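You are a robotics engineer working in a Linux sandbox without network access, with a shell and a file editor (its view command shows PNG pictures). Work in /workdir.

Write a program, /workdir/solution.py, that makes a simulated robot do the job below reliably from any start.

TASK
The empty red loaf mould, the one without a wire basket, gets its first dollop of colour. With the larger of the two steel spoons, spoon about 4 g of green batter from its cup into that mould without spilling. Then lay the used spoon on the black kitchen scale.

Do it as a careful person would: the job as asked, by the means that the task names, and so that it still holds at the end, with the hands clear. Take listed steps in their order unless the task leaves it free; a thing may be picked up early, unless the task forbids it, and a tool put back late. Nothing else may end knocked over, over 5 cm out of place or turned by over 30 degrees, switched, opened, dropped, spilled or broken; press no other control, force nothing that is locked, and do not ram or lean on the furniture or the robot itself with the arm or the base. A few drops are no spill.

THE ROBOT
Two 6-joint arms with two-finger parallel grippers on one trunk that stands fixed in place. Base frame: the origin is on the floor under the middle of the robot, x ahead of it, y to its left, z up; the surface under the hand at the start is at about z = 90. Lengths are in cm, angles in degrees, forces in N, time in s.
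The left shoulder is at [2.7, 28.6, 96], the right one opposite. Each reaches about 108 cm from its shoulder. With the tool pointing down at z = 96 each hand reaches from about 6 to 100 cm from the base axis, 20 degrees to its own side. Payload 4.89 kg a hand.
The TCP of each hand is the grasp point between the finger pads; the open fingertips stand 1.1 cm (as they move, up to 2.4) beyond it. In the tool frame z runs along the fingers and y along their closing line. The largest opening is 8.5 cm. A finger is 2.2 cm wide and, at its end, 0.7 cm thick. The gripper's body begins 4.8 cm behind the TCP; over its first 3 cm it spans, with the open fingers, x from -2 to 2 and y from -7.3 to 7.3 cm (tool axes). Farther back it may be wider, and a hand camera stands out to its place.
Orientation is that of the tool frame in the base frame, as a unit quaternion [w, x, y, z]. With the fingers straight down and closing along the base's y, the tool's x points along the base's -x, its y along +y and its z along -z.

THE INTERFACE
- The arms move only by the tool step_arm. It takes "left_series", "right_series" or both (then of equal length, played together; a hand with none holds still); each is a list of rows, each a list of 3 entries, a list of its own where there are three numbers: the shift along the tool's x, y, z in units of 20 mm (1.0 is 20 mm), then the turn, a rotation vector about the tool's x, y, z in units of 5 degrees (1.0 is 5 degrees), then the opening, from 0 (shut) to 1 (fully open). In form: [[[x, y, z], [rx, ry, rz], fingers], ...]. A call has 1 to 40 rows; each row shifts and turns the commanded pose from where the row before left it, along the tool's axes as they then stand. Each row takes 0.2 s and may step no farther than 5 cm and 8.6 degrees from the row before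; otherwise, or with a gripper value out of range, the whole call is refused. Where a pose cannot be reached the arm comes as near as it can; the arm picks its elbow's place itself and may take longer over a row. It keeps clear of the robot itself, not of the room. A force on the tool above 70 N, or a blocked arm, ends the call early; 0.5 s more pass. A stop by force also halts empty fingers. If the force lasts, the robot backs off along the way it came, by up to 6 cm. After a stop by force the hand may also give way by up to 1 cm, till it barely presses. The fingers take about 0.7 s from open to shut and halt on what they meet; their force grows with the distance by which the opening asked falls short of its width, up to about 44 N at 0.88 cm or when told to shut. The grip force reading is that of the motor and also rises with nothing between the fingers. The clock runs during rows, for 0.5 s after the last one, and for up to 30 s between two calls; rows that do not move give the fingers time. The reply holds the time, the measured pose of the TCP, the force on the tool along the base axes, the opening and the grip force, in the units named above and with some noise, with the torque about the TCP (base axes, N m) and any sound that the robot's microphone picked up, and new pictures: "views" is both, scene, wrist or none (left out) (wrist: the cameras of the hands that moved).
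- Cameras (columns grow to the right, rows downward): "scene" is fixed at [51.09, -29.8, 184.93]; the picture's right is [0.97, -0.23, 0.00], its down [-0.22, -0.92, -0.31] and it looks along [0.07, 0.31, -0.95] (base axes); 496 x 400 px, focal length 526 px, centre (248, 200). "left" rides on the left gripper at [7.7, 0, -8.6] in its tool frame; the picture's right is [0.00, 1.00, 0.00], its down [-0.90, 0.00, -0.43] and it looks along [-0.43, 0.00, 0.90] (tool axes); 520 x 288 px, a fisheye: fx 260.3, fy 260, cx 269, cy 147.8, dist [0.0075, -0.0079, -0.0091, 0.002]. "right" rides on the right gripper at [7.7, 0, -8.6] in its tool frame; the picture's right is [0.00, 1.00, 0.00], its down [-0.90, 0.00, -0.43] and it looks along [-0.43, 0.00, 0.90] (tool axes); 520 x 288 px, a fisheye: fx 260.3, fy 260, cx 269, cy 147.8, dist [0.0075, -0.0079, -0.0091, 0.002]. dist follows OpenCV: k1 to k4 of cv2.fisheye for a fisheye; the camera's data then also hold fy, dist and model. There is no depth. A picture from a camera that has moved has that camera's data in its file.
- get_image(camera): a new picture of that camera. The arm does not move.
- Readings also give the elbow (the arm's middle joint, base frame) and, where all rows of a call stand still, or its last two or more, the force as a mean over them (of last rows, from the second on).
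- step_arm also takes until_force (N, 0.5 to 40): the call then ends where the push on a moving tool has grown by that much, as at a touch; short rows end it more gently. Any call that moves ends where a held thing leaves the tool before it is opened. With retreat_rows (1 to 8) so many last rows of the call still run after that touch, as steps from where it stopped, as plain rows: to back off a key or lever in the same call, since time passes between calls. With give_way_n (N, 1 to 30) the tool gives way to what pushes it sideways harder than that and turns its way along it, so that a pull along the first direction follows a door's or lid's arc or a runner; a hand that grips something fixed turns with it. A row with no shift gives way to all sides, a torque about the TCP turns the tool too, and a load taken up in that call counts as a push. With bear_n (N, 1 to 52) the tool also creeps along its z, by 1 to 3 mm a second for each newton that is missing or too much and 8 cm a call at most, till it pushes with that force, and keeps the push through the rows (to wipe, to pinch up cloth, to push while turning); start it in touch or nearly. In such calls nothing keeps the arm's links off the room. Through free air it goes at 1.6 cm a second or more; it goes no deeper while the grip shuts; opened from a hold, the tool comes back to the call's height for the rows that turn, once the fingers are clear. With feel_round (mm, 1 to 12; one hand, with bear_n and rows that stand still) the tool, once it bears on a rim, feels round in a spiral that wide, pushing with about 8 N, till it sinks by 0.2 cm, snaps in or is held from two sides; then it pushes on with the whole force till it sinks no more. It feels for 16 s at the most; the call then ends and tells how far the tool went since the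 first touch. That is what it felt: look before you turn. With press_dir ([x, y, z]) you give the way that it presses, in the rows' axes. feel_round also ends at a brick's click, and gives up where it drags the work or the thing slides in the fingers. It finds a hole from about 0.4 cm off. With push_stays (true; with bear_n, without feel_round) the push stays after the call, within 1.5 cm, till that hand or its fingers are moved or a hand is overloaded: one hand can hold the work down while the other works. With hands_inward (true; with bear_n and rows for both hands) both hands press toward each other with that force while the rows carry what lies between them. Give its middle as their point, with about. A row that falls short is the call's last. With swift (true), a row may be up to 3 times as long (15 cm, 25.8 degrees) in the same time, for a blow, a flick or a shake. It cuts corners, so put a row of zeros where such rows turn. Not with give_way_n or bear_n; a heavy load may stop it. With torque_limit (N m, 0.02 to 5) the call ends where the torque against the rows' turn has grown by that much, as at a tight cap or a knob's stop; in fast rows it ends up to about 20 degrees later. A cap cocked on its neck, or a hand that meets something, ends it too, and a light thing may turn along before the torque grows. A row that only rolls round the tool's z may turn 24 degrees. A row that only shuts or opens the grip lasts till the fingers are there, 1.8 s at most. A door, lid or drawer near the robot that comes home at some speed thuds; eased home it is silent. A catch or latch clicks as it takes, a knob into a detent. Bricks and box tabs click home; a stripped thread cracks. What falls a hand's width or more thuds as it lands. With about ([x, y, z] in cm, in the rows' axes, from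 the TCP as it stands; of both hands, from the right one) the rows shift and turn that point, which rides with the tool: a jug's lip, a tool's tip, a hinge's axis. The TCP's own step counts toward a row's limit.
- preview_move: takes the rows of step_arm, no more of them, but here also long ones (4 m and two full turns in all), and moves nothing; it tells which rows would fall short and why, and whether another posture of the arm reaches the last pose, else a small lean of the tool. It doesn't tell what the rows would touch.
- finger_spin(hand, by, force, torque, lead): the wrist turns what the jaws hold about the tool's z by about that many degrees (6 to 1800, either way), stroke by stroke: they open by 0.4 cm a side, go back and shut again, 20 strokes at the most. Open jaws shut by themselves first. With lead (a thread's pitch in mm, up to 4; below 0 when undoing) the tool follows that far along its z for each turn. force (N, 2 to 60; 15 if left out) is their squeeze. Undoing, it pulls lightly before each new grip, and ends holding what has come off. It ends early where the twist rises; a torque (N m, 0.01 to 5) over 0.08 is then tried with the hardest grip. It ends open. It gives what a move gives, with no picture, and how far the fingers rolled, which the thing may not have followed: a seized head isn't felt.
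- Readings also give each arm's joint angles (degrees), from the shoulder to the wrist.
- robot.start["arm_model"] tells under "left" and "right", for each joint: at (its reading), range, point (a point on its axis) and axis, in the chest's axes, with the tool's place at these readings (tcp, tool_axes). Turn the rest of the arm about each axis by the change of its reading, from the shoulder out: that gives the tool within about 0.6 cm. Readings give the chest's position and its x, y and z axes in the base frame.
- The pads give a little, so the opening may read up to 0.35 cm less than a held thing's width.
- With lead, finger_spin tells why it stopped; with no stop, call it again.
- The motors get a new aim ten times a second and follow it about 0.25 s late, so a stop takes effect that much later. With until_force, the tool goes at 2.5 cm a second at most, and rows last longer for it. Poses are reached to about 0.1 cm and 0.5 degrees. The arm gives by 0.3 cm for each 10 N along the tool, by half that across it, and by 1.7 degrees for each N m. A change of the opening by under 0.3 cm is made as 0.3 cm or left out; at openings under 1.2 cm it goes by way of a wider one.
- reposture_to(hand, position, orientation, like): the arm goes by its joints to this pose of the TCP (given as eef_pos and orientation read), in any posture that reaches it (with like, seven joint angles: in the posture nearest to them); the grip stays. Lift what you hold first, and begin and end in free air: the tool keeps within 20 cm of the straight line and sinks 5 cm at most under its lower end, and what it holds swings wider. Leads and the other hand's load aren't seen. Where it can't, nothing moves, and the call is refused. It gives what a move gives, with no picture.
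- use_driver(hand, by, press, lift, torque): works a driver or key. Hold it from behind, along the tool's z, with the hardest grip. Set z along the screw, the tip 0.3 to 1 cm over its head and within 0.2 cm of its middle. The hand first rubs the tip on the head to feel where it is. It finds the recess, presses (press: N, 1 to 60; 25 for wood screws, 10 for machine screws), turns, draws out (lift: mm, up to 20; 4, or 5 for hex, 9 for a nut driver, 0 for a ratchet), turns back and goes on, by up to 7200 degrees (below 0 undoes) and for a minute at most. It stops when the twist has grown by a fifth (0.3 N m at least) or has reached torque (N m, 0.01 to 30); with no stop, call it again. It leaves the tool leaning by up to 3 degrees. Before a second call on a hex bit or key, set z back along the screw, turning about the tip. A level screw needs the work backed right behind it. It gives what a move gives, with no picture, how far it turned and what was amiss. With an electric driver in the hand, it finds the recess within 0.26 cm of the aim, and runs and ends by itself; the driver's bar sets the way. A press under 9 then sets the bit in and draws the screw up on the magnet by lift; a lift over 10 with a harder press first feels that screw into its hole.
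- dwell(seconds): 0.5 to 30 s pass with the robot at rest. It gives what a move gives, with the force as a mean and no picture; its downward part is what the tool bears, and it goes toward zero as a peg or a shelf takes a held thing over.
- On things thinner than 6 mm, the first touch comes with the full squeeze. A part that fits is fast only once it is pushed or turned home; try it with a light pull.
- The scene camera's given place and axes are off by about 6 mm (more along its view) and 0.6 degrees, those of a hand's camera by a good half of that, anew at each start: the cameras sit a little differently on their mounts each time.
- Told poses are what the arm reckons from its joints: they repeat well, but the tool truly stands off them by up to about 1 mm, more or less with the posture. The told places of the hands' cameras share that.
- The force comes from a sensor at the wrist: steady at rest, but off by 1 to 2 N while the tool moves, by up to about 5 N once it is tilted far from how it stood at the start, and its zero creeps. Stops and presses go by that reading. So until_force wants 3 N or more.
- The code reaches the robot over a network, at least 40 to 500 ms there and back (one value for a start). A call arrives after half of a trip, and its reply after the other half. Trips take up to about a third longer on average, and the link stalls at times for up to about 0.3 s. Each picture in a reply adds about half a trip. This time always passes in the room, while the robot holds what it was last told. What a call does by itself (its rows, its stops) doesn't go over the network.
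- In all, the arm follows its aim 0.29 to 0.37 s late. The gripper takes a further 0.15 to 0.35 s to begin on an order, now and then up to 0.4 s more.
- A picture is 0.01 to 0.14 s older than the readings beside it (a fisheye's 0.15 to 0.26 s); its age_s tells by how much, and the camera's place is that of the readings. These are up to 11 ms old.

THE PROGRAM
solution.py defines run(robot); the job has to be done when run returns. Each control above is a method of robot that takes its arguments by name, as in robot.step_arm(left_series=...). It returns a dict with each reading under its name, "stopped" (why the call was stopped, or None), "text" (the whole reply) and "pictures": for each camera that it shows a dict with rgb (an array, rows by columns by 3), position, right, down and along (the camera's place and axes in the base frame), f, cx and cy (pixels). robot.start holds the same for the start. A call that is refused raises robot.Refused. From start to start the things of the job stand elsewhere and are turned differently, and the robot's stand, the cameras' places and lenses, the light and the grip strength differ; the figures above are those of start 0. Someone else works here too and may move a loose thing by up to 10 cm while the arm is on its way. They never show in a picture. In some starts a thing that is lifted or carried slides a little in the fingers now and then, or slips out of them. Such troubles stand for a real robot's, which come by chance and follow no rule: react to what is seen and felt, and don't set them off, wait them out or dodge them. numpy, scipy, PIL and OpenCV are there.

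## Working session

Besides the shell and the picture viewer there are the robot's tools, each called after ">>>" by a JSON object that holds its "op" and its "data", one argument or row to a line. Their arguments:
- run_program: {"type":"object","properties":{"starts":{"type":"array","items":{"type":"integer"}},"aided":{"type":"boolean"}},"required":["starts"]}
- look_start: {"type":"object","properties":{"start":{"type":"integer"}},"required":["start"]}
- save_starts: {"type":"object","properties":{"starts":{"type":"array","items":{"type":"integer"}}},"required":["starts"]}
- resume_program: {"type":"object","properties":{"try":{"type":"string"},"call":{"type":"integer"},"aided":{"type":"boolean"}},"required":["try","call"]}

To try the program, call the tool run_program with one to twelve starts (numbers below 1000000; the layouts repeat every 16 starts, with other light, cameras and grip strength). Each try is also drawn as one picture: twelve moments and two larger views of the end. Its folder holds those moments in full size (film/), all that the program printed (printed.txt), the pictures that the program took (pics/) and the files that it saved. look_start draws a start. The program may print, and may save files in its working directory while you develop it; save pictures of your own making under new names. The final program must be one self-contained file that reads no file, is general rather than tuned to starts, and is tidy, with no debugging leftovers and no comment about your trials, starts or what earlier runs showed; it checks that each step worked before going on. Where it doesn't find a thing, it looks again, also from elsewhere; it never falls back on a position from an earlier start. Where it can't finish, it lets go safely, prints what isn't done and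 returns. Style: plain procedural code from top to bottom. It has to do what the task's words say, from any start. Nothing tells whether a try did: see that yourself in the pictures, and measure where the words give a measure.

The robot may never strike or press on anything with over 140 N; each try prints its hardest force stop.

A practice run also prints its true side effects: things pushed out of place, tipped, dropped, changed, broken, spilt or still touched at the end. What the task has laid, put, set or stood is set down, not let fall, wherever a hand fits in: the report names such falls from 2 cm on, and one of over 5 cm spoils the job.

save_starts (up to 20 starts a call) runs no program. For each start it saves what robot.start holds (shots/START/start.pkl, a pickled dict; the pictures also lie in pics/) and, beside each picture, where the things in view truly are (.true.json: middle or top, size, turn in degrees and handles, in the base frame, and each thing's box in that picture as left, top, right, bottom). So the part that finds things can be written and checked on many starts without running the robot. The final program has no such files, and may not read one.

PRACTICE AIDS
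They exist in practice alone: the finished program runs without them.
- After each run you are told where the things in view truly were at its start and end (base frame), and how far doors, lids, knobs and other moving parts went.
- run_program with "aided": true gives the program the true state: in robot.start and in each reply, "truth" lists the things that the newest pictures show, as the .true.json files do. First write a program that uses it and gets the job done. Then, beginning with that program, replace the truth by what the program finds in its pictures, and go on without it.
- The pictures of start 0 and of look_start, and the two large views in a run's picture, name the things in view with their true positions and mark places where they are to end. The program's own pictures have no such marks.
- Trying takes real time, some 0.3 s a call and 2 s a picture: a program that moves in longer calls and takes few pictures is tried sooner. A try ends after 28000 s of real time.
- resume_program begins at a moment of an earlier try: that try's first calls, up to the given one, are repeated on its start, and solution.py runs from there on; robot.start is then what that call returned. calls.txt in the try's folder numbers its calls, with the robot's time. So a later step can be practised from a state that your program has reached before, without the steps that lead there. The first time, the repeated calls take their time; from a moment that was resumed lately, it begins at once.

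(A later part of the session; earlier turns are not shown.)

```bash
cd /workdir; cat dev/p1b_const.py dev/p2_move.py
```

```text
class Setback(Exception):
    """A step went wrong in a way that another look and another go can mend."""


class Unfinished(Exception):
    """The job cannot be finished."""


WORK_AREA = np.array([75.0, 15.0]), (30, 60)
SWEEP = [[(70, 45), (70, 15), (72, -18)], [(68, 65), (88, 55), (88, 25), (88, -8)]]
RIGHT_HAND_REST = np.array([36.0, -58.0, 120.0])
CAMERA_AT = np.array([7.7, 0.0, -8.6])
LIFT = 13.0
AJAR = 0.35
GRIP_AT = -2.6
FINGER_BALLS = np.array([[0, 1.9, 1.3, 1.3], [0, 3.3, -2.2, 1.9], [0, 4.8, -5.0, 1.4], [0, 5.6, -7.1, 1.4]])
HAND_BALLS = np.vstack([FINGER_BALLS, FINGER_BALLS * [1, -1, 1, 1], [0, 0, -10, 4.3], [7.7, 0, -9.5, 3.5], [0, 0, -17, 4.5], [0, 0, -24, 6]])
FINGER_SHAPES = [np.array([[x, y, z] for x in (-1.1, 1.1) for y, z in ((1.5, 2.3), (2.3, 2.3), (2.8, 1.0), (2.9, -3.0), (1.5, -3.0))]),
                 np.array([[x, y, z] for x in (-2.0, 1.6) for y, z in ((1.4, -2.0), (4.3, -1.9), (6.5, -7.0), (0.0, -7.0), (0.0, -4.8))])]
BOWL = np.array([6.45, 0.0, 1.6])
WANTED = 4.0


# ---------------------------------------------------------------- the arm

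def grasp(along, lean, flipped=False):
    """The tool's pose in the spoon's axes, with the fingertips round the handle and just off the counter."""
    tips = (along, 0, 0.2 + 1.1 * np.sin(np.radians(abs(lean))))
    return frame(tips, 180 * flipped, -lean, 180) @ frame((0, 0, -2.4))


SLANTED = grasp(GRIP_AT, 40)
FROM_ABOVE = [grasp(along, lean, flipped) for lean in (0, 20, -20) for along in (0.3, GRIP_AT) for flipped in (False, True)]


def raised(pose, height):
    return frame((0, 0, height)) @ pose


def tool_pose(reading, side="left"):
    pose = frame(reading[side + "_eef_pos"])
    pose[:3, :3] = Rotation.from_quat(np.roll(reading[side + "_orientation"], -1)).as_matrix()
    return pose


def arm_model(start):
    """The left arm's six moving joints, in the base frame."""
    model, moving = start["arm_model"]["left"], [0, 1, 3, 4, 5, 6]
    chest = frame(start["chest position"])
    chest[:3, :3] = np.transpose(start["chest axes"])
    tool = frame(model["tcp"])
    tool[:3, :3] = np.transpose(model["tool_axes"])
    axes = np.array(model["axis"])[moving] @ chest[:3, :3].T
    return dict(moving=moving, at=np.array(model["at"])[moving], range=np.array(model["range"])[moving], tool=chest @ tool,
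                points=carried(chest, np.array(model["point"])[moving]), axes=axes / np.linalg.norm(axes, axis=1)[:, None])


def forward(arm, joints):
    """The tool's pose at these joint angles, and a point and the axis of each joint."""
    turns = Rotation.from_rotvec(arm["axes"] * (joints - arm["at"])[:, None], degrees=True).as_matrix()
    pose, points, axes = np.eye(4), [], []
    for point, axis, turn in zip(arm["points"], arm["axes"], turns):
        points.append(pose[:3, :3] @ point + pose[:3, 3])
        axes.append(pose[:3, :3] @ axis)
        pose[:3, 3] += pose[:3, :3] @ (point - turn @ point)
        pose[:3, :3] = pose[:3, :3] @ turn
    return pose @ arm["tool"], np.array(points), np.array(axes)


def joints_for(arm, target):
    """Joint angles that reach a pose well inside their ranges and with the elbow bent, or None."""
    joints = arm["at"].copy()
    for _ in range(30):
        tool, points, axes = forward(arm, joints)
        miss = np.r_[target[:3, 3] - tool[:3, 3], 20 * Rotation.from_matrix(target[:3, :3] @ tool[:3, :3].T).as_rotvec()]
        if np.abs(miss).max() < 0.05:
            joints[5] = (joints[5] + 180) % 360 - 180
            inside = (arm["range"][:, 0] + 5 < joints) & (joints < arm["range"][:, 1] - 5)
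            return joints if inside.all() and joints[2] > 14 and 12 < joints[4] < 168 else None
        jacobian = np.vstack([np.cross(axes, tool[:3, 3] - points).T, 20 * axes.T])
        change = np.degrees(np.linalg.solve(jacobian.T @ jacobian + 0.2 * np.eye(6), jacobian.T @ miss))
        joints += change * min(1, 25 / np.abs(change[:5]).max())
    return None


def distances_beside(rig, points):
    """For the cup and for the mould, how far each point lies from it as seen from above."""
    distances = []
    for thing, half, rounding in ((CUP, (0, 0), 4.4), (MOULD, (15.4, 5.2), 0)):
        local = carried(np.linalg.inv(standing(rig["places"].get(thing["name"], (0, 0, 0)))), points)
        distances.append(np.linalg.norm(np.maximum(np.abs(local[..., :2]) - half, 0), axis=-1) - rounding)
    return np.maximum(distances, 0)


def clearance(rig, target):
    """The least gap of the wrist to the counter, and of hand and wrist to cup and mould; far below zero if out of reach."""
    joints = joints_for(rig["arm"], target)
    if joints is None:
        return -100.0
    centres = np.vstack([carried(target, HAND_BALLS[:, :3]), forward(rig["arm"], joints)[1][3:5]])
    radii, heights = np.r_[HAND_BALLS[:, 3], 6.0, 6.0], centres[:, 2] - COUNTER
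    gaps = np.hypot(distances_beside(rig, centres), np.maximum(heights - CUP["top"], 0)) - radii
    return min(gaps.min(), (heights - radii)[-2:].min())


def rows_through(pose, targets, fingers, stride):
    rows = []
    for target in targets:
        shift = target[:3, 3] - pose[:3, 3]
        turn = Rotation.from_matrix(pose[:3, :3].T @ target[:3, :3]).as_rotvec(degrees=True)
        count = int(max(np.linalg.norm(shift) / stride, np.linalg.norm(turn) / 7.5)) + 1
        for i in range(count):
            axes = pose[:3, :3] @ Rotation.from_rotvec(turn * i / count, degrees=True).as_matrix()
            rows.append([(shift @ axes / count / 2).tolist(), (turn / count / 5).tolist(), fingers])
        pose = target
    return rows


def move(rig, targets, stride=4.0, rest=0, look=False, until_force=None):
    """Moves the left tool through poses and rests for some rows. Tells whether it ended at a touch."""
    rows = rows_through(tool_pose(rig["now"]), targets, rig["fingers"], stride)
    rows += [[[0, 0, 0], [0, 0, 0], rig["fingers"]]] * (rest + 2 * look)
    for first in range(0, len(rows), 40):
        options = {"until_force": until_force} if until_force else {}
        if look and first + 40 >= len(rows):
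            options["views"] = "wrist"
        rig["now"] = rig["robot"].step_arm(left_series=rows[first:first + 40], **options)
        stopped = rig["now"]["stopped"]
        if rig["hold"] is not None:
            if stopped:
                rig["now"] = rig["robot"].dwell(seconds=0.5)
            if rig["now"]["left_opening"] < 0.15:
                rig["hold"] = None
                raise Setback("the spoon has slipped out of the fingers")
        if stopped and until_force:
            return True
        if stopped:
            raise Setback(f"a move was stopped ({stopped})")
    if targets and np.linalg.norm(tool_pose(rig["now"])[:3, 3] - targets[-1][:3, 3]) > 1.5:
        raise Setback("the hand fell short of its aim")
    return False


def travel(rig, target, look=False):
    """Goes to a pose, rising over cup and mould, and the long way round where the wrist's stop lies between."""
    arm, here = rig["arm"], tool_pose(rig["now"])
    start, end = np.array(rig["now"]["left_joint angles"])[arm["moving"]], joints_for(arm, target)
    if end is None:
        raise Setback("a pose is out of reach")
    count = int(max(np.abs(end - start).max() / 6, np.linalg.norm(target[:3, 3] - here[:3, 3]) / 3)) + 1
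    shares = np.linspace(0, 1, count + 1)[:, None]
    path = frame(here[:3, 3] + shares * (target[:3, 3] - here[:3, 3]))
    if abs(end[5] - start[5]) > 70:
        path[:, :3, :3] = [forward(arm, joints)[0][:3, :3] for joints in start + shares * (end - start)]
        path[0], path[-1] = here, target
    else:
        turn = Rotation.from_matrix(target[:3, :3] @ here[:3, :3].T).as_rotvec()
        path[:, :3, :3] = Rotation.from_rotvec(shares * turn).as_matrix() @ here[:3, :3]
    low = np.array([[0, 0, 2.4]])
    if rig["hold"] is not None:
        low = np.vstack([low, carried(rig["hold"], patch(18.9, 2, 0))])
    points = carried(path, low)
    needed = COUNTER + np.clip(15 - distances_beside(rig, points).min(0), 2.5, 11.5)
    lifts = np.maximum(needed - points[..., 2], 0).max(-1)
    lifts = np.max(lifts - 1.5 * np.abs(shares - shares.T) * count, axis=1)
    path = [raised(pose, lift) for pose, lift in zip(path, lifts)]
    move(rig, path[int(lifts[0] < 0.3):] + [target] * int(lifts[-1] > 0), look=look)


def set_fingers(rig, opening):
    rig["fingers"] = opening
    move(rig, [], rest=4)
    return rig["now"]["left_opening"]


# ---------------------------------------------------------------- finding the things

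def measure_camera_shift(start):
    """How far the hand camera sits off its given place, in the tool's axes, from where it shows the open finger pads."""
    view, tool = make_view(start["pictures"]["left"]), tool_pose(start)
    shift, score = climb(lambda shifts: edge_score(view, OPEN_PADS, tool @ frame(-shifts)), (0, 0, 0), [0.35] * 3, count=600)
    return shift if score > 0.5 else np.zeros(3)


def hand_view(rig, hide_spoon=True):
    """The hand camera's newest picture, with the fingers and a held spoon masked."""
    if "left" not in (rig["now"].get("pictures") or {}):
        move(rig, [], look=True)
    picture, tool = dict(rig["now"]["pictures"]["left"]), tool_pose(rig["now"])
    picture["position"] = picture["position"] + tool[:3, :3] @ rig["camera_shift"]
    picture["axes"] = np.column_stack([picture["right"], picture["down"], picture["along"]])
    inward = np.array([0, (3.0 - rig["now"]["left_opening"]) / 2, 0])
    shapes = [carried(tool, (part - inward) * [1, side, 1]) for part in FINGER_SHAPES for side in (-1, 1)]
    if hide_spoon and rig["hold"] is not None:
        shapes += [carried(tool @ rig["hold"], part[0][part[0, :, 0] > GRIP_AT]) for part in SPOON["edges"]]
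    hidden = np.zeros(picture["rgb"].shape[:2], np.uint8)
    for shape in shapes:
        cv2.fillConvexPoly(hidden, cv2.convexHull(np.column_stack(project(picture, shape)).astype(np.int32)), 1)
    return make_view(picture, cv2.dilate(hidden, np.ones((9, 9))) > 0)


def scene_view(rig):
    return make_view(rig["robot"].get_image(camera="scene")["pictures"]["scene"])


def working_yaw(rig, spot):
    """A heading for the hand over a spot: away from the shoulder, and well short of the wrist's stop."""
    x, y = spot[:2] - rig["arm"]["points"][0, :2]
    return np.degrees(np.arctan2(y, x)) - 25


def viewpoint(rig, thing, spot):
    """The tool pose, with a held spoon level, from which the camera sees a spot clear of fingers and spoon."""
    tool = frame(yaw=working_yaw(rig, spot)) @ (SLANTED if rig["hold"] is None else np.linalg.inv(rig["hold"]))
    sight = (-0.23, 0, 0.97) if rig["hold"] is None else (-0.22, 0.33 if spot[0] < WORK_AREA[0][0] else -0.33, 0.92)
    tool[:3, 3] = [*spot[:2], COUNTER + thing["top"]] - tool[:3, :3] @ (CAMERA_AT + 36 * np.array(sight))
    return tool


def spots_to_search(rig, thing):
    """Where the thing was last seen, then where the scene camera shows its like, then all along the counter."""
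    if thing["name"] in rig["places"]:
        yield rig["places"][thing["name"]]
    for sweep in SWEEP:
        for place, score in find(scene_view(rig), thing, *WORK_AREA):
            if score > 0.5 * thing["least"] and np.linalg.norm(place[:2] - rig["arm"]["points"][0, :2]) < 106:
                yield place
        yield from np.array(sweep, float)


def locate(rig, thing):
    """Finds a thing with the hand camera and notes its place."""
    for spot in spots_to_search(rig, thing):
        for _ in range(3):
            pose = viewpoint(rig, thing, spot)
            if joints_for(rig["arm"], pose) is None:
                break
            travel(rig, pose, look=True)
            place, score = find(hand_view(rig), thing, spot, (16, 16))[0]
            if score < 0.7 * thing["least"]:
                break
            if np.linalg.norm(place[:2] - spot[:2]) < 4:
                if score < thing["least"]:
                    break
                rig["places"][thing["name"]] = place
                return place
            spot = place
    raise Unfinished(f"the {thing['name']} was not found")


def still_there(rig, thing):
    """Checks from close by that a thing is where it was seen, and notes its place more exactly."""
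    view, seen = hand_view(rig), rig["places"][thing["name"]]
    edges, spread = np.concatenate(thing["edges"], axis=1), np.array([0.3, 0.3, 1.2 * (len(thing["yaws"]) > 1)])

    def score(places):
        return edge_score(view, edges, standing(places)) - 0.02 * np.linalg.norm((places - seen) * [1, 1, 0.3], axis=1) ** 2

    place, match = climb(score, seen, spread)
    if match > 0.35:
        rig["places"][thing["name"]] = place
    return match > 0.35


def measure_hold(rig):
    """Notes how the spoon now sits in the fingers: it may have slid, dipped or rolled about the grip."""
    view, tool, pivot = hand_view(rig, hide_spoon=False), tool_pose(rig["now"]), frame((GRIP_AT, 0, 0.8))
    parts, likely = [SPOON_BOWL, SPOON_HANDLE[:, SPOON_HANDLE[0, :, 0] > GRIP_AT + 1.5]], np.array([0.7, 0.1, 0.25, 1.0, 7.0, 10.0])

    def holds(slips):
        return np.linalg.inv(SLANTED) @ pivot @ frame(slips[..., :3], *slips[..., 3:].T) @ np.linalg.inv(pivot)

    def score(slips):
        return outline_score(view, parts, tool @ holds(slips)) - 0.015 * np.log1p((slips / likely) ** 2).sum(-1)

    slip, match = max((climb(score, rig["slip"] * keep + [0, 0, 0, 0, dip, 0], likely * 0.7, count=600)
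                       for keep, dip in ((1, 0), (0, 0), (1, 10), (1, 25))), key=lambda fit: fit[1])
    if match > 0.3:
        rig["slip"], rig["hold"] = slip, holds(slip)
    return match > 0.3


def measure_load(rig):
    """The grams of batter on the level spoon, from the size of the blob: a light green oval in its own dark reflection."""
    view, spoon = hand_view(rig, hide_spoon=False), tool_pose(rig["now"]) @ rig["hold"]
    angles = np.linspace(0, 2 * np.pi, 48, endpoint=False)
    light = cv2.GaussianBlur(np.log(view["rgb"].sum(-1) + 20), (0, 0), 0.7)
    (u0, u1, _), (v0, _, v1) = project(view, carried(spoon, np.array([[7.8, 0, 1.6], [7.8, -1, 1.6], [8.8, 0, 1.6]])))
    per_cm = abs(u1 - u0)

    def score(ovals):
        u, v, across, along = (ovals[:, [i]] for i in range(4))

        def ring(image, share, beyond):
            return sample(image, u + (share * across + beyond) * np.cos(angles), v + (share * along + beyond) * np.sin(angles))

        step = np.tanh((ring(light, 1, -1.2) - ring(light, 1, 1.2)) / 0.15) * ring(view["valid"], 1, 1.2)
        green = np.mean([ring(view["kinds"]["green"], share, beyond) for share, beyond in ((0.4, 0), (0.8, 0), (1, 2))], axis=(0, 2))
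        shapely = (np.abs(np.log(np.abs(along / across) + 1e-6)) < 0.3) & (across > 0.5 * per_cm) & (np.hypot(u - u0, v - v0) < 1.8 * per_cm)
        return step.mean(-1) * green * shapely[:, 0]

    oval, match = max((climb(score, (u0, v1 + (radius - 0.6) * per_cm, radius * per_cm, radius * per_cm), (3, 4, 1.5, 1.5))
                       for radius in (0.7, 1.0, 1.3, 1.6)), key=lambda fit: fit[1])
    return 0.0 if match < 0.45 else 4.0 * (4 * oval[2] * oval[3] / per_cm ** 2 / 5.0) ** 1.2
```

```bash
cd /workdir; cat dev/p3_job.py; cat dev/dbg.py
```

```text
# ---------------------------------------------------------------- taking the spoon

def room_to_grip(rig, place, way):
    """The clearance of a grasp of the spoon, allowing for some error in its yaw; negative if the arm cannot do it."""
    targets = [standing(place + [0, 0, turn]) @ way for turn in (-3, 3)]
    return min(clearance(rig, pose) for pose in [*targets, raised(targets[0], LIFT)])


def can_grip_slanted(rig, place):
    """Only with the wrist on the robot's side of the spoon, where no tall things stand, and on the working side of its stop."""
    off_working = (place[2] - working_yaw(rig, place) + 180) % 360 - 180
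    return np.cos(np.radians(place[2])) > 0.55 and off_working < 30 and room_to_grip(rig, place, SLANTED) > 1.5


def free_places(rig, place):
    """Places on the bare counter where the spoon could lie with its handle toward the robot, nearest first."""
    views = [hand_view(rig), scene_view(rig)]
    cup, scale = (rig["places"][thing["name"]] for thing in (CUP, SCALE))
    taken = np.vstack([carried(standing(place), SPOON_HANDLE[0]), carried(standing(cup), CUP["edges"][0][0]),
                       carried(standing(scale), SCALE["edges"][1][0])])
    grid = np.meshgrid(place[0] + np.arange(-20, 21, 2), place[1] + np.arange(-24, 25, 2), [-45, -30])
    places = np.column_stack([values.ravel() for values in grid])
    points = carried(standing(places), patch(24, 7, 0))
    local = carried(np.linalg.inv(standing(place)), points)
    bare = np.max([sample(view["kinds"]["counter"], *project(view, points)) for view in views], axis=0)
    bare[(np.abs(local[..., :2]) < (11, 3.5)).all(-1)] = 1
    inland = points[..., 0].min(-1) - taken[:, 0].min()
    cost = np.linalg.norm(places[:, :2] - place[:2], axis=1) + 150 * (1 - bare.mean(-1)) + 2 * np.maximum(2 - inland, 0)
    return [places[i] for i in np.argsort(cost) if inland[i] > -2 and bare[i].mean() > 0.7]


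def plan_turn(rig, place):
    """A grasp from above and a free place to which it can bring the spoon, so that a slanted grasp then fits."""
    rooms = [min(room_to_grip(rig, place, way), 2.5) for way in FROM_ABOVE]
    goals = free_places(rig, place)[:40]
    for index in np.argsort(np.negative(rooms), kind="stable"):
        for goal in goals if rooms[index] > -0.5 else []:
            if room_to_grip(rig, goal, FROM_ABOVE[index]) > 1.5 and all(can_grip_slanted(rig, goal + [0, 0, turn]) for turn in (-5, 5)):
                return FROM_ABOVE[index], goal
    raise Unfinished("there is no room to take the spoon by its handle")


def pick_up(rig, way):
    """Grips the spoon's handle and lifts it."""
    target = standing(rig["places"][SPOON["name"]]) @ way
    travel(rig, raised(target, LIFT))
    move(rig, [raised(target, 3.5)], look=True)
    if not still_there(rig, SPOON):
        raise Setback("the spoon is no longer where it was seen")
    target = standing(rig["places"][SPOON["name"]]) @ way
    move(rig, [raised(target, 2.0), raised(target, -0.6)], stride=0.3, until_force=4)
    height = tool_pose(rig["now"])[2, 3] - target[2, 3] + 0.25
    if height > 0.6:
        raise Setback("the fingers met something above the counter")
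    move(rig, [raised(target, max(height, -0.1))])
    if not 0.5 < set_fingers(rig, 0.0) < 1.5:
        rig["missed"] = way is SLANTED
        raise Setback("the fingers did not close on the handle")
    rig["hold"] = np.linalg.inv(tool_pose(rig["now"])) @ standing(rig["places"][SPOON["name"]])
    rig["slip"] = np.zeros(6)
    move(rig, [raised(target, 1.0), raised(target, 3.0)], stride=2.0)


def set_down(rig, spoon):
    """Lowers the spoon to a pose till it touches, lets go and lifts the hand away."""
    target = spoon @ np.linalg.inv(rig["hold"])
    move(rig, [raised(target, 2.5)], stride=2.5)
    if not move(rig, [raised(target, -1.2)], stride=0.25, until_force=3):
        raise Setback("the spoon met nothing to rest on")
    rig["hold"] = None
    set_fingers(rig, AJAR)
    move(rig, [raised(tool_pose(rig["now"]), height) for height in (1.5, LIFT)], stride=2.5)


def take_spoon(rig):
    """Ends with the spoon in the slanted grasp; one that points the wrong way for that is laid round first."""
    for _ in range(3):
        place = locate(rig, SPOON)
        if can_grip_slanted(rig, place) and not rig.pop("missed", False):
            return pick_up(rig, SLANTED)
        way, goal = plan_turn(rig, place)
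        pick_up(rig, way)
        travel(rig, raised(standing(goal), 3.0) @ np.linalg.inv(rig["hold"]))
        set_down(rig, standing(goal))
        rig["places"][SPOON["name"]] = goal
    raise Unfinished("the spoon could not be laid so that the hand can take it")


# ---------------------------------------------------------------- spooning

def tool_for(rig, spot, yaw, ahead, height, pitch=0.0, roll=0.0):
    """The tool pose that puts the middle of the spoon's bowl `ahead` of a spot and at a height over the counter."""
    bowl = standing([*spot[:2], yaw]) @ frame((ahead, 0, height), 0, pitch, roll)
    return bowl @ frame(-BOWL) @ np.linalg.inv(rig["hold"])


def stroke(rig, spot, yaw, keys):
    """Moves the bowl through keys (rows, ahead, height, pitch, roll), starting at the first, and takes a picture."""
    keys = np.array(keys, float)
    path = [tool_for(rig, spot, yaw, *values) for last, key in zip(keys, keys[1:])
            for values in np.linspace(last[1:], key[1:], int(key[0]) + 1)[1:]]
    move(rig, path, look=True)


def hover_over(rig, thing, plan):
    """Brings the level bowl over a thing, making sure of the thing's place and of the grip there. Gives the spot and heading."""
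    for _ in range(5):
        spot, yaw, key = plan(rig)
        travel(rig, tool_for(rig, spot, yaw, *key), look=True)
        measure_hold(rig)
        if still_there(rig, thing):
            spot, yaw, key = plan(rig)
            move(rig, [tool_for(rig, spot, yaw, *key)])
            return spot, yaw
        locate(rig, thing)
    raise Unfinished(f"the {thing['name']} does not stay where it is seen")


def plan_dip(rig):
    cup = rig["places"][CUP["name"]]
    return cup, working_yaw(rig, cup), (-1.0, 13.5)


def scoop(rig):
    """Dips the spoon till it brings up the wanted amount. The batter runs off on the way up, so a quicker lift keeps more."""
    rows = 10
    for attempt in range(6):
        spot, yaw = hover_over(rig, CUP, plan_dip)
        stroke(rig, spot, yaw, [(0, -1.0, 13.5, 0, 0), (8, -1.0, 13, 50, 0), (6, 0.8, 5, 50, 0), (2, 0.8, 5, 50, 0),
                                (rows, -1.0, 13, 50, 0), (8, -1.0, 13.5, 0, 0)])
        measure_hold(rig)
        grams = measure_load(rig)
        if abs(grams - WANTED) < 0.6 + 0.15 * attempt:
            return
        rows = int(np.clip(round((rows + 6) * (max(grams, 1) / WANTED) ** 1.0 - 6), 3, 30))
    raise Unfinished("the spoon does not bring up the right amount of batter")


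POUR = [(0, 0, 13.7, 0, 0), (6, 0, 8.7, 25, 0), (12, 0, 7.2, 45, 80), (15, 0, 7.2, 45, 80), (12, 0, 8.7, 25, 0), (6, 0, 13.7, 0, 0)]


def plan_pour(rig):
    """A spot on the mould's middle line and a heading at which the arm can do the whole pour."""
    mould = standing(rig["places"][MOULD["name"]])
    for along in (0, 4, -4, 8, -8):
        spot = carried(mould, np.array([[along, 0, 0]]))[0]
        for yaw in working_yaw(rig, spot) + np.array([0, 10, -10, 18]):
            if min(clearance(rig, tool_for(rig, spot, yaw, *key[1:])) for key in POUR[:3]) > 0.3:
                return spot, yaw, POUR[0][1:]
    raise Unfinished("the arm cannot reach into the mould")


def pour(rig):
    for _ in range(3):
        spot, yaw = hover_over(rig, MOULD, plan_pour)
        rig["served"] = True
        stroke(rig, spot, yaw, POUR)
        measure_hold(rig)
        if measure_load(rig) == 0:
            return
    raise Unfinished("the batter does not come off the spoon")


def plan_lay(rig):
    """The middle of the pan, which lies away from the display, and a slant across it that leaves the wrist room."""
    scale = standing(rig["places"][SCALE["name"]])
    pan = max(carried(scale, np.array([[1.8, 0, 0], [-1.8, 0, 0]])), key=lambda point: point[0])
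    hold = np.linalg.inv(rig["hold"])
    yaw = max((-50, -55, -45, -60, -65, -70, -40, -80),
              key=lambda yaw: min(clearance(rig, standing([*pan[:2], yaw], COUNTER + SCALE["top"]) @ hold), 2.0))
    return pan, yaw, (BOWL[0], 14.0)


def lay_on_scale(rig):
    pan, yaw = hover_over(rig, SCALE, plan_lay)
    set_down(rig, standing([*pan[:2], yaw], COUNTER + SCALE["top"]))
    move(rig, [], look=True)


# ---------------------------------------------------------------- the job

def set_up(robot):
    """Takes the right hand out of the way and sets the left fingers ajar."""
    rig = dict(robot=robot, arm=arm_model(robot.start), camera_shift=measure_camera_shift(robot.start),
               fingers=AJAR, hold=None, slip=np.zeros(6), places={}, served=False)
    right = tool_pose(robot.start, "right")
    rows = rows_through(right, [frame(RIGHT_HAND_REST - right[:3, 3]) @ right], 1.0, 4.0)
    rig["now"] = robot.step_arm(right_series=rows, left_series=[[[0, 0, 0], [0, 0, 0], AJAR]] * len(rows))
    return rig


def back_off(rig):
    """Lifts the hand straight up above the things, and opens it if it is empty."""
    if rig["hold"] is None:
        set_fingers(rig, AJAR)
    here = tool_pose(rig["now"])
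    move(rig, [raised(here, max(COUNTER + 17 - here[2, 3], 0))], stride=2.0)


def run(robot):
    rig = set_up(robot)
    for attempt in range(8):
        try:
            if attempt:
                back_off(rig)
            for thing in (SCALE, MOULD, CUP):
                if thing["name"] not in rig["places"]:
                    locate(rig, thing)
            if rig["hold"] is None:
                take_spoon(rig)
            if not rig["served"]:
                scoop(rig)
                pour(rig)
            lay_on_scale(rig)
            return
        except Setback as setback:
            print("Setback:", setback)


# ---- debug
import pickle, time as _time
np.set_printoptions(precision=2, suppress=True, linewidth=200)
_N = {'large spoon': 'spoon', 'cup of green batter': 'cup of green batter', 'empty mould': 'empty loaf mould', 'kitchen scale': 'kitchen scale'}
_n = [0]
def _truth(rig, name):
    return next((t for t in rig["now"].get("truth") or [] if t["name"] == _N.get(name, name)), None)
def _dump(rig, tag, **kw):
    _n[0] += 1
    pickle.dump(dict({k: v for k, v in rig.items() if k != "robot"}, **kw), open(f"d{_n[0]:02d}_{tag}.pkl", "wb"))
def _err(rig, thing, place):
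    t = _truth(rig, thing["name"])
    if not t: return ""
    per = 360 if thing["name"] == "large spoon" else 1 if thing is CUP else 90
    return "err %s %.1f tilt %s" % (place[:2] - t["centre"][:2], (place[2] - t["yaw"] + per / 2) % per - per / 2, t.get("tilt"))
_find, _still, _move, _climb, _setup = find, still_there, move, climb, set_up
_rig, _last = {}, [0]
def climb(*a, **k):
    r = _climb(*a, **k); _last[0] = r; return r
def find(view, thing, *a, **k):
    r = _find(view, thing, *a, **k); rig = _rig.get("r")
    hand = "dist" in view
    _log("find", "hand" if hand else "scene", thing["name"], r[0][0], "%.2f" % r[0][1], "next %.2f" % r[1][1], _err(rig, thing, r[0][0]) if hand else "")
    if hand: _dump(rig, "find_" + thing["name"].split()[-1], spot=a[0])
    return r
def still_there(rig, thing):
    _dump(rig, "near_" + thing["name"].split()[-1])
    r = _still(rig, thing)
    _log("near", thing["name"], _last[0][0], "%.2f" % _last[0][1], _err(rig, thing, _last[0][0]))
    return r
def move(rig, targets, **k):
    _rig["r"] = rig
    try:
        return _move(rig, targets, **k)
    finally:
        n = rig["now"]
        if n["stopped"] or k.get("until_force") or not targets:
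            _log("  t", n["t"], np.array(n["left_eef_pos"]), "open", n["left_opening"], n["left_gripper_force"], "F", n["left_contact_force"], str(n["stopped"])[:60])
def set_up(robot):
    r = _setup(robot); _log("shift", r["camera_shift"]); return r

def _log(*a):
    open("log.txt", "a").write(" ".join(map(str, a)) + "\n")
_mh, _ml = measure_hold, measure_load
def measure_hold(rig):
    _dump(rig, "hold")
    r = _mh(rig); t = _truth(rig, "spoon"); P = tool_pose(rig["now"]) @ rig["hold"]
    _log("hold t", rig["now"]["t"], r, rig["slip"], "%.2f" % _fits[-1], "open", rig["now"]["left_opening"], *(("centre err", carried(P, np.array([[0, 0, .9]]))[0] - t["centre"], "tilt", t["tilt"], "est %.0f" % np.degrees(np.arccos(P[2, 2]))) if t else ()))
    return r
def measure_load(rig):
    _dump(rig, "load")
    r = _ml(rig); _log("load %.2f" % r, "%.2f" % _fits[-1]); print("load %.2f" % r, end="; "); return r
_fits = []
def climb(*a, **k):
    r = _climb(*a, **k); _last[0] = r; _hist.append(r[1]); _fits.append(max(_hist[-4:])); return r
_hist = []
```

```bash
cd /workdir; ls runs/012_start18; cat runs/012_start18/log.txt; cat runs/012_start18/printed.txt
```

```text
calls.txt
d01_find_scale.pkl
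d02_find_mould.pkl
d03_find_batter.pkl
d04_find_spoon.pkl
d05_near_spoon.pkl
d06_find_spoon.pkl
d07_find_spoon.pkl
d08_near_spoon.pkl
d09_find_spoon.pkl
d10_near_spoon.pkl
d11_hold.pkl
d12_near_batter.pkl
d13_hold.pkl
d14_load.pkl
d15_hold.pkl
d16_near_batter.pkl
d17_hold.pkl
d18_load.pkl
film
film.png
log.txt
pics
printed.txt
solution.py
shift [0.13 0.04 0.21]
find scene kitchen scale [ 68.8  -30.15   0.65] 0.86 next 0.28 
find hand kitchen scale [ 69.71 -32.07   0.69] 0.68 next 0.29 err [-0.29 -0.07] 0.7 tilt 0
find scene empty mould [83.42 -0.03 93.01] 0.82 next 0.61 
find hand empty mould [83.85 -1.46 92.59] 0.54 next 0.24 err [-0.25 -0.16] -0.4 tilt 0
find scene cup of green batter [65.05  8.52  0.  ] 0.43 next 0.13 
find hand cup of green batter [65.58  7.48  0.  ] 0.67 next 0.46 err [-0.22 -0.12] 0.0 tilt 0
find scene large spoon [103.48 -24.2  350.85] 0.40 next 0.36 
find hand large spoon [60.42 44.6  11.15] 0.28 next 0.10 err [-0.58  0.1 ] -4.8 tilt 0
near large spoon [61.04 45.11 12.31] 0.05 err [-1.96  8.81] -7.7 tilt 17
  t 52.6 [60.61 44.57 96.1 ] open 3.0 0.1 F [-0.3, -0.1, 0.7] None
find hand large spoon [62.49 35.98 19.55] 0.39 next 0.15 err [-0.51 -0.32] -0.4 tilt 17
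find hand large spoon [62.61 36.08 20.34] 0.34 next 0.11 err [-0.39 -0.22] 0.3 tilt 17
near large spoon [62.74 36.1  16.59] 0.60 err [-0.26 -0.2 ] -3.4 tilt 17
  t 84.9 [63.04 36.2  92.27] open 3.0 0.1 F [0.1, 0.2, 1.9] stopped in row 15 (left hand): the force on the tool changed
  t 88.8 [63.03 36.21 92.48] open 0.76 34.0 F [0.2, 0.4, 0.3] None
  t 100.3 [66.89 35.94 92.47] open 0.76 33.8 F [0.7, 0.2, 0.8] None
  t 102.7 [66.89 35.93 92.5 ] open 3.0 0.1 F [0.8, 0.1, 0.8] None
find hand large spoon [ 66.53  35.77 317.12] 0.45 next 0.14 err [-0.37 -0.23] -0.9 tilt 17
near large spoon [ 66.6   35.87 317.4 ] 0.57 err [-0.3  -0.13] -0.6 tilt 17
  t 122.8 [63.6  38.67 92.34] open 3.0 0.4 F [0.9, -0.6, 3.7] stopped in row 15 (left hand): the force on the tool changed
  t 126.8 [63.49 38.76 92.66] open 1.04 33.3 F [1.7, -0.8, 2.4] None
hold t 131.7 True [ 0.17 -0.1  -0.03  2.14 -0.77 19.93] 0.61 open 1.04 centre err [-0.15 -0.01 -0.08] tilt 18 est 20
near cup of green batter [65.78  7.42  0.  ] 0.89 err [-0.02 -0.18] 0.0 tilt 0
hold t 142.9 True [ 0.29  0.11  0.    3.47 22.81 51.87] 0.44 open 0.29 centre err [-0.66 -0.19 -1.31] tilt 71 est 37
load 0.00 0.23
hold t 146.9 True [-0.06  0.11 -0.15  5.04 35.79 85.53] 0.62 open 0.29 centre err [-1.44 -1.17 -1.5 ] tilt 38 est 34
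near cup of green batter [65.75  7.75  0.  ] 0.82 err [ 0.05 -0.15] 0.0 tilt 0
hold t 151.3 True [ 0.22  0.15 -0.04  6.23 26.65 86.55] 0.70 open 0.29 centre err [-0.77 -1.42 -0.59] tilt 13 est 10
load 0.00 0.01
Setback: the spoon is no longer where it was seen
load 0.00; load 0.00; Setback: a pose is out of reach
Setback: a pose is out of reach
Setback: a pose is out of reach
Setback: a pose is out of reach
Setback: a pose is out of reach
Setback: a pose is out of reach
Setback: a pose is out of reach
```

```bash
cd /workdir; cat runs/012_start24/log.txt; cat runs/012_start24/printed.txt
```

```text
shift [ 0.27  0.17 -0.25]
find scene kitchen scale [ 73.53 -24.28  -0.66] 0.38 next 0.27 
find hand kitchen scale [ 74.78 -26.92 180.15] 0.75 next 0.30 err [-0.22  0.08] 0.1 tilt 0
find scene empty mould [83.96  5.49 89.22] 0.86 next 0.37 
find hand empty mould [84.74  5.   89.55] 0.69 next 0.23 err [-0.26 -0.  ] -0.5 tilt 0
find scene cup of green batter [67.44  7.7   0.  ] 0.04 next 0.03 
find hand cup of green batter [85.93 37.68  0.  ] 0.00 next 0.00 err [20.33 29.68] 0.0 tilt 0
find hand cup of green batter [65.36  8.1   0.  ] 0.76 next 0.14 err [-0.24  0.1 ] 0.0 tilt 0
find hand cup of green batter [65.46  8.02  0.  ] 0.75 next 0.14 err [-0.14  0.02] 0.0 tilt 0
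find scene large spoon [93.74 46.58 20.78] 0.52 next 0.16 
find hand large spoon [93.66 45.94 22.37] 0.40 next 0.12 err [-0.44 -0.26] 0.4 tilt 0
near large spoon [93.39 46.07 20.92] 0.61 err [-0.71 -0.13] -1.1 tilt 0
  t 52.1 [92.9  45.83 92.55] open 2.97 0.1 F [-0.8, 0.1, -1.0] stopped in row 14 (left hand): the force on the tool changed
  t 55.0 [92.93 45.94 92.74] open 0.84 33.4 F [-0.7, -0.1, -1.9] None
  t 63.8 [93.29 46.21 92.72] open 0.81 33.5 F [-0.9, 1.0, -1.0] None
  t 65.9 [93.29 46.2  92.72] open 2.97 0.1 F [-0.7, 1.0, -1.2] None
find hand large spoon [ 94.08  45.6  329.79] 0.37 next 0.17 err [-0.22  0.  ] -0.2 tilt 0
near large spoon [ 94.07  45.59 329.8 ] 0.60 err [-0.23 -0.01] -0.2 tilt 0
  t 84.2 [90.54 47.65 92.45] open 2.97 0.1 F [-1.6, 0.6, -2.2] stopped in row 15 (left hand): the force on the tool changed
  t 87.1 [90.48 47.77 92.65] open 1.04 34.1 F [-1.7, 0.6, -2.9] None
  t 93.0 [81.89 39.55 98.27] open 3.0 0.0 F [-2.2, 0.8, -2.5] None
find hand large spoon [ 89.12  42.21 331.66] 0.48 next 0.16 err [-0.18  0.01] 0.7 tilt 14
find hand large spoon [ 88.82  42.24 331.73] 0.27 next 0.18 err [-0.48  0.04] 0.7 tilt 14
near large spoon [ 89.02  42.43 329.67] 0.53 err [-0.28  0.23] -1.3 tilt 14
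  t 108.3 [85.45 44.52 92.45] open 3.0 0.0 F [-2.3, 0.7, -2.3] stopped in row 15 (left hand): the force on the tool changed
  t 111.3 [85.43 44.49 92.65] open 1.04 33.6 F [-2.7, 0.7, -2.8] None
  t 115.6 [85.42 44.56 95.81] open 3.0 0.0 F [-2.2, 1.0, -2.9] None
find hand large spoon [ 89.03  42.45 324.13] 0.25 next 0.12 err [0.13 0.45] -2.9 tilt 0
near large spoon [ 88.87  42.4  323.15] 0.51 err [-0.03  0.4 ] -3.8 tilt 0
  t 129.8 [85.58 44.87 92.45] open 3.0 0.1 F [-2.0, 0.5, -1.7] stopped in row 14 (left hand): the force on the tool changed
  t 132.5 [85.58 44.87 92.68] open 1.04 34.3 F [-2.0, 1.1, -2.4] None
  t 136.9 [85.57 44.89 95.78] open 3.0 0.0 F [-2.1, 0.8, -2.5] None
find hand large spoon [ 88.47  42.35 323.39] 0.30 next 0.10 err [-0.43  0.05] -0.6 tilt 4
near large spoon [ 88.71  42.3  322.88] 0.61 err [-0.19  0.  ] -1.1 tilt 4
  t 149.5 [85.38 44.84 92.46] open 3.0 0.0 F [-1.8, 0.8, -2.0] stopped in row 15 (left hand): the force on the tool changed
  t 152.4 [85.35 44.74 92.65] open 1.04 34.0 F [-1.8, 0.7, -2.7] None
hold t 157.5 True [-0.4  -0.19 -0.05  0.87  2.41  5.65] 0.74 open 1.01 centre err [-0.34  0.16 -0.03] tilt 5 est 6
near cup of green batter [65.3   8.05  0.  ] 0.87 err [-0.3   0.05] 0.0 tilt 0
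hold t 167.1 True [-0.36 -0.29 -0.09  1.15  1.88 -1.31] 0.65 open 1.01 centre err [-0.44  0.13  0.01] tilt 2 est 7
load 2.75 0.63
hold t 169.2 True [-0.14 -0.08  0.05  0.15  3.7   9.79] 0.63 open 1.01 centre err [-0.21  0.01 -0.04] tilt 5 est 11
near cup of green batter [65.17  8.24  0.  ] 0.87 err [-0.33  0.04] 0.0 tilt 0
hold t 177.6 True [-0.44 -0.09 -0.06  0.16  1.7   7.65] 0.55 open 1.01 centre err [-0.3   0.31  0.  ] tilt 6 est 3
load 5.42 0.60
hold t 179.6 True [ 0.01 -0.21  0.02  0.45  4.02  6.69] 0.64 open 1.01 centre err [-0.19 -0.18 -0.04] tilt 3 est 3
near cup of green batter [65.09  8.3   0.  ] 0.83 err [-0.31  0.  ] 0.0 tilt 0
hold t 188.8 True [-0.06 -0.17 -0.14  0.59  2.66  9.01] 0.57 open 1.01 centre err [-0.15 -0.09 -0.08] tilt 3 est 3
load 5.36 0.81
hold t 190.7 True [-0.07 -0.24 -0.08  0.74  3.08  2.77] 0.63 open 1.01 centre err [-0.25 -0.07 -0.09] tilt 5 est 7
near cup of green batter [65.05  8.38  0.  ] 0.87 err [-0.25  0.08] 0.0 tilt 0
hold t 200.8 True [-0.42 -0.2  -0.16  0.4   7.72  5.15] 0.60 open 0.95 centre err [-0.19 -0.16 -0.08] tilt 3 est 5
load 2.92 0.72
hold t 203.0 True [-0.6  -0.29  0.05  0.65  7.57 -0.76] 0.64 open 0.95 centre err [-0.33  0.01  0.13] tilt 2 est 6
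near cup of green batter [65.02  8.4   0.  ] 0.86 err [-0.28  0.  ] 0.0 tilt 0
hold t 212.2 True [-0.73 -0.17  0.01 -0.09 10.29  3.74] 0.58 open 0.92 centre err [-0.11 -0.08  0.08] tilt 4 est 5
load 4.80 0.74
hold t 215.6 True [-1.07 -0.15 -0.01 -0.06  9.09  3.02] 0.65 open 0.92 centre err [-0.31  0.14  0.07] tilt 3 est 1
near empty mould [84.77  4.98 89.88] 0.75 err [-0.23 -0.02] -0.1 tilt 0
hold t 229.1 True [-1.62 -0.18 -0.01 -0.26  9.14  1.26] 0.62 open 0.92 centre err [-0.46  0.26  0.21] tilt 1 est 1
load 0.00 0.18
hold t 233.5 True [-1.34 -0.18 -0.04 -0.22 11.45  2.45] 0.77 open 0.92 centre err [-0.19  0.16  0.05] tilt 2 est 3
near kitchen scale [ 74.97 -26.86 179.57] 0.97 err [-0.03  0.14] -0.4 tilt 0
  t 242.2 [ 77.41 -23.64  96.84] open 0.92 33.8 F [-3.1, 1.2, -1.3] None
  t 244.2 [ 77.41 -23.64  96.84] open 3.0 0.0 F [-3.0, 1.0, -1.0] None
  t 247.2 [ 77.44 -23.64 109.84] open 3.0 0.0 F [-2.2, 0.7, -0.9] None
Setback: the spoon has slipped out of the fingers
Setback: the spoon has slipped out of the fingers
Setback: the spoon has slipped out of the fingers
load 2.75; load 5.42; load 5.36; load 2.92; load 4.80; load 0.00; 
```

```bash
cd /workdir; cat dev/t_hold.py dev/t_load0.py dev/mont.py; cp solution.py /tmp/dbgsol.py; cat dev/p1_see.py dev/p1b_const.py dev/p2_move.py dev/p3_job.py > /tmp/base.py
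```

```text
import sys, pickle, glob, time
sys.path.insert(0,'dev'); import geo
exec(open('/tmp/base.py').read())
np.set_printoptions(precision=2, suppress=True, linewidth=200)
out=[]
for f in sys.argv[1:]:
    rig=pickle.load(open(f,'rb')); rig.setdefault('slip',np.zeros(6))
    if rig['hold'] is None: continue
    t=next(t for t in rig['now']['truth'] if t['name']=='spoon'); t0=time.time()
    ok=measure_hold(rig); P=tool_pose(rig['now'])@rig['hold']; v=hand_view(rig,False)
    pts=carried(P,np.vstack([SPOON_BOWL[0],SPOON_HANDLE[0]]))
    print(f[9:],ok,rig['slip'],'%.2f'%outline_score(v,[SPOON_BOWL],P[None])[0],'err',carried(P,np.array([[0,0,.9]]))[0]-t['centre'],'tilt',t['tilt'],'%.0f'%np.degrees(np.arccos(P[2,2])),'%.1fs'%(time.time()-t0))
    im=cv2.resize(np.clip(v['rgb'][:200,200:340],0,255).astype(np.uint8),None,fx=2.5,fy=2.5,interpolation=cv2.INTER_CUBIC)
    for u,w in zip(*project(v,pts)): cv2.circle(im,(int((u-199.5)*2.5),int((w+.5)*2.5)),1,(255,0,0),-1)
    out.append(im)
out+=[out[0]*0]*(-len(out)%5)
geo.save('v/a.png',np.vstack([np.hstack(out[i:i+5]) for i in range(0,len(out),5)]))
import sys, pickle, glob, time
sys.path.insert(0,'dev'); import geo
src=open('/tmp/base.py').read().replace("    return 0.0 if match < 0.3","    global LAST; LAST=(oval,match,per_cm)\n    return 0.0 if match < 0.3")
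exec(src)
np.set_printoptions(precision=2, suppress=True, linewidth=200)
out=[]
def rig_of(f):
    if f.endswith('pkl'): return pickle.load(open(f,'rb'))
    c=geo.load(f); y=c['right']; z=0.902*c['along']-0.4318*c['down']; z/=np.linalg.norm(z); R=np.column_stack([np.cross(y,z),y,z])
    now={'left_eef_pos':c['position']-R@CAMERA_AT,'left_orientation':np.roll(Rotation.from_matrix(R).as_quat(),1),'left_opening':1.0,'pictures':{'left':c}}
    rig=dict(now=now,camera_shift=np.array([.72,.46,-.72]),hold=np.linalg.inv(grasp(-3,35)),slip=np.array([0,0,0,0,-5.,0])); return rig
for f in sys.argv[1:]:
    rig=rig_of(f); t0=time.time()
    g=measure_load(rig); o,m,pc=LAST; v=hand_view(rig,False)
    im=cv2.resize(np.clip(v['rgb'][:110,215:320]*1.3,0,255).astype(np.uint8),None,fx=2.1,fy=2.1,interpolation=cv2.INTER_CUBIC)
    for a in np.linspace(0,6.28,24): cv2.circle(im,(int((o[0]+o[2]*np.cos(a)-214.5)*2.1),int((o[1]+o[3]*np.sin(a)+.5)*2.1)),1,(255,0,0),-1)
    cv2.putText(im,'%.1fg m%.2f %.2fx%.2f'%(g,m,2*o[2]/pc,2*o[3]/pc),(3,222),0,.5,(255,255,0)); cv2.putText(im,f[5:].replace('pics/','').replace('_start','/')[:16],(3,204),0,.5,(255,255,0))
    out.append(im)
out+=[out[0]*0]*(-len(out)%7)
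geo.save('v/a.png',np.vstack([np.hstack(out[i:i+7]) for i in range(0,len(out),7)]))
import sys
from PIL import Image, ImageDraw
# usage: mont.py out cols scale files...
out, cols, sc = sys.argv[1], int(sys.argv[2]), float(sys.argv[3])
ims = [Image.open(f).convert('RGB') for f in sys.argv[4:]]
w = int(max(i.width for i in ims) * sc); h = int(max(i.height for i in ims) * sc)
W = Image.new('RGB', (w * cols, h * ((len(ims) + cols - 1) // cols)))
for k, (i, f) in enumerate(zip(ims, sys.argv[4:])):
    i = i.resize((int(i.width * sc), int(i.height * sc)), Image.BICUBIC)
    ImageDraw.Draw(i).text((5, 5), '/'.join(f.split('/')[-3::2]), fill=(255, 255, 0))
    W.paste(i, ((k % cols) * w, (k // cols) * h))
W.save(out)
```

```bash
cd /workdir; cut -c1-260 runs/012_start24/calls.txt | sed -n 18,90p
```

```text
18 56.3 s step_arm
19 58.8 s step_arm
20 59.6 s step_arm
21 62.8 s step_arm
22 63.8 s dwell
23 65.9 s step_arm
24 67.8 s step_arm
25 75.0 s step_arm
26 78.3 s step_arm
27 80.0 s step_arm
28 84.2 s step_arm
29 85.1 s step_arm
30 87.1 s step_arm
31 88.4 s step_arm
32 90.0 s step_arm
33 91.1 s dwell
34 93.0 s step_arm
35 94.6 s step_arm
36 96.7 s step_arm
37 99.5 s step_arm
38 102.7 s step_arm
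39 104.3 s step_arm
40 108.3 s step_arm
41 109.2 s step_arm
42 111.3 s step_arm
43 112.4 s step_arm
44 113.5 s dwell
45 115.6 s step_arm
46 117.5 s step_arm
47 119.5 s step_arm
48 123.4 s step_arm
49 125.9 s step_arm
50 129.8 s step_arm
51 130.7 s step_arm
52 132.5 s step_arm
53 133.8 s step_arm
54 134.9 s dwell
55 136.9 s step_arm
56 138.8 s step_arm
57 140.8 s step_arm
58 143.7 s step_arm
59 145.4 s step_arm
60 149.5 s step_arm
61 150.3 s step_arm
62 152.4 s step_arm
63 153.7 s step_arm
64 157.5 s step_arm
65 159.2 s step_arm
66 167.1 s step_arm
67 169.2 s step_arm
68 170.7 s step_arm
69 177.6 s step_arm
70 179.6 s step_arm
71 181.1 s step_arm
72 188.8 s step_arm
73 190.7 s step_arm
74 192.1 s step_arm
75 200.8 s step_arm
76 203.0 s step_arm
77 204.5 s step_arm
78 212.2 s step_arm
79 215.6 s step_arm
80 217.2 s step_arm
81 225.8 s step_arm
82 229.1 s step_arm
83 233.5 s step_arm
84 235.1 s step_arm
85 236.5 s step_arm
86 241.1 s step_arm
87 242.2 s dwell
88 244.2 s step_arm
89 246.1 s step_arm
90 247.2 s step_arm
```

```bash
cd /workdir; python3 dev/t_hold.py runs/012_start18/d1[1357]_hold.pkl
```

```text
start18/d11_hold.pkl True [ 0.17 -0.1  -0.03  2.14 -0.77 19.93] 0.65 err [-0.15 -0.01 -0.08] tilt 18 20 0.6s
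start18/d13_hold.pkl True [ 0.29  0.11  0.    3.47 22.81 51.87] 0.56 err [-0.66 -0.19 -1.31] tilt 71 37 0.6s
start18/d15_hold.pkl True [-0.06  0.11 -0.15  5.04 35.79 85.53] 0.78 err [-1.44 -1.17 -1.5 ] tilt 38 34 0.6s
start18/d17_hold.pkl True [ 0.22  0.15 -0.04  6.23 26.65 86.55] 0.84 err [-0.77 -1.42 -0.59] tilt 13 10 0.6s
```

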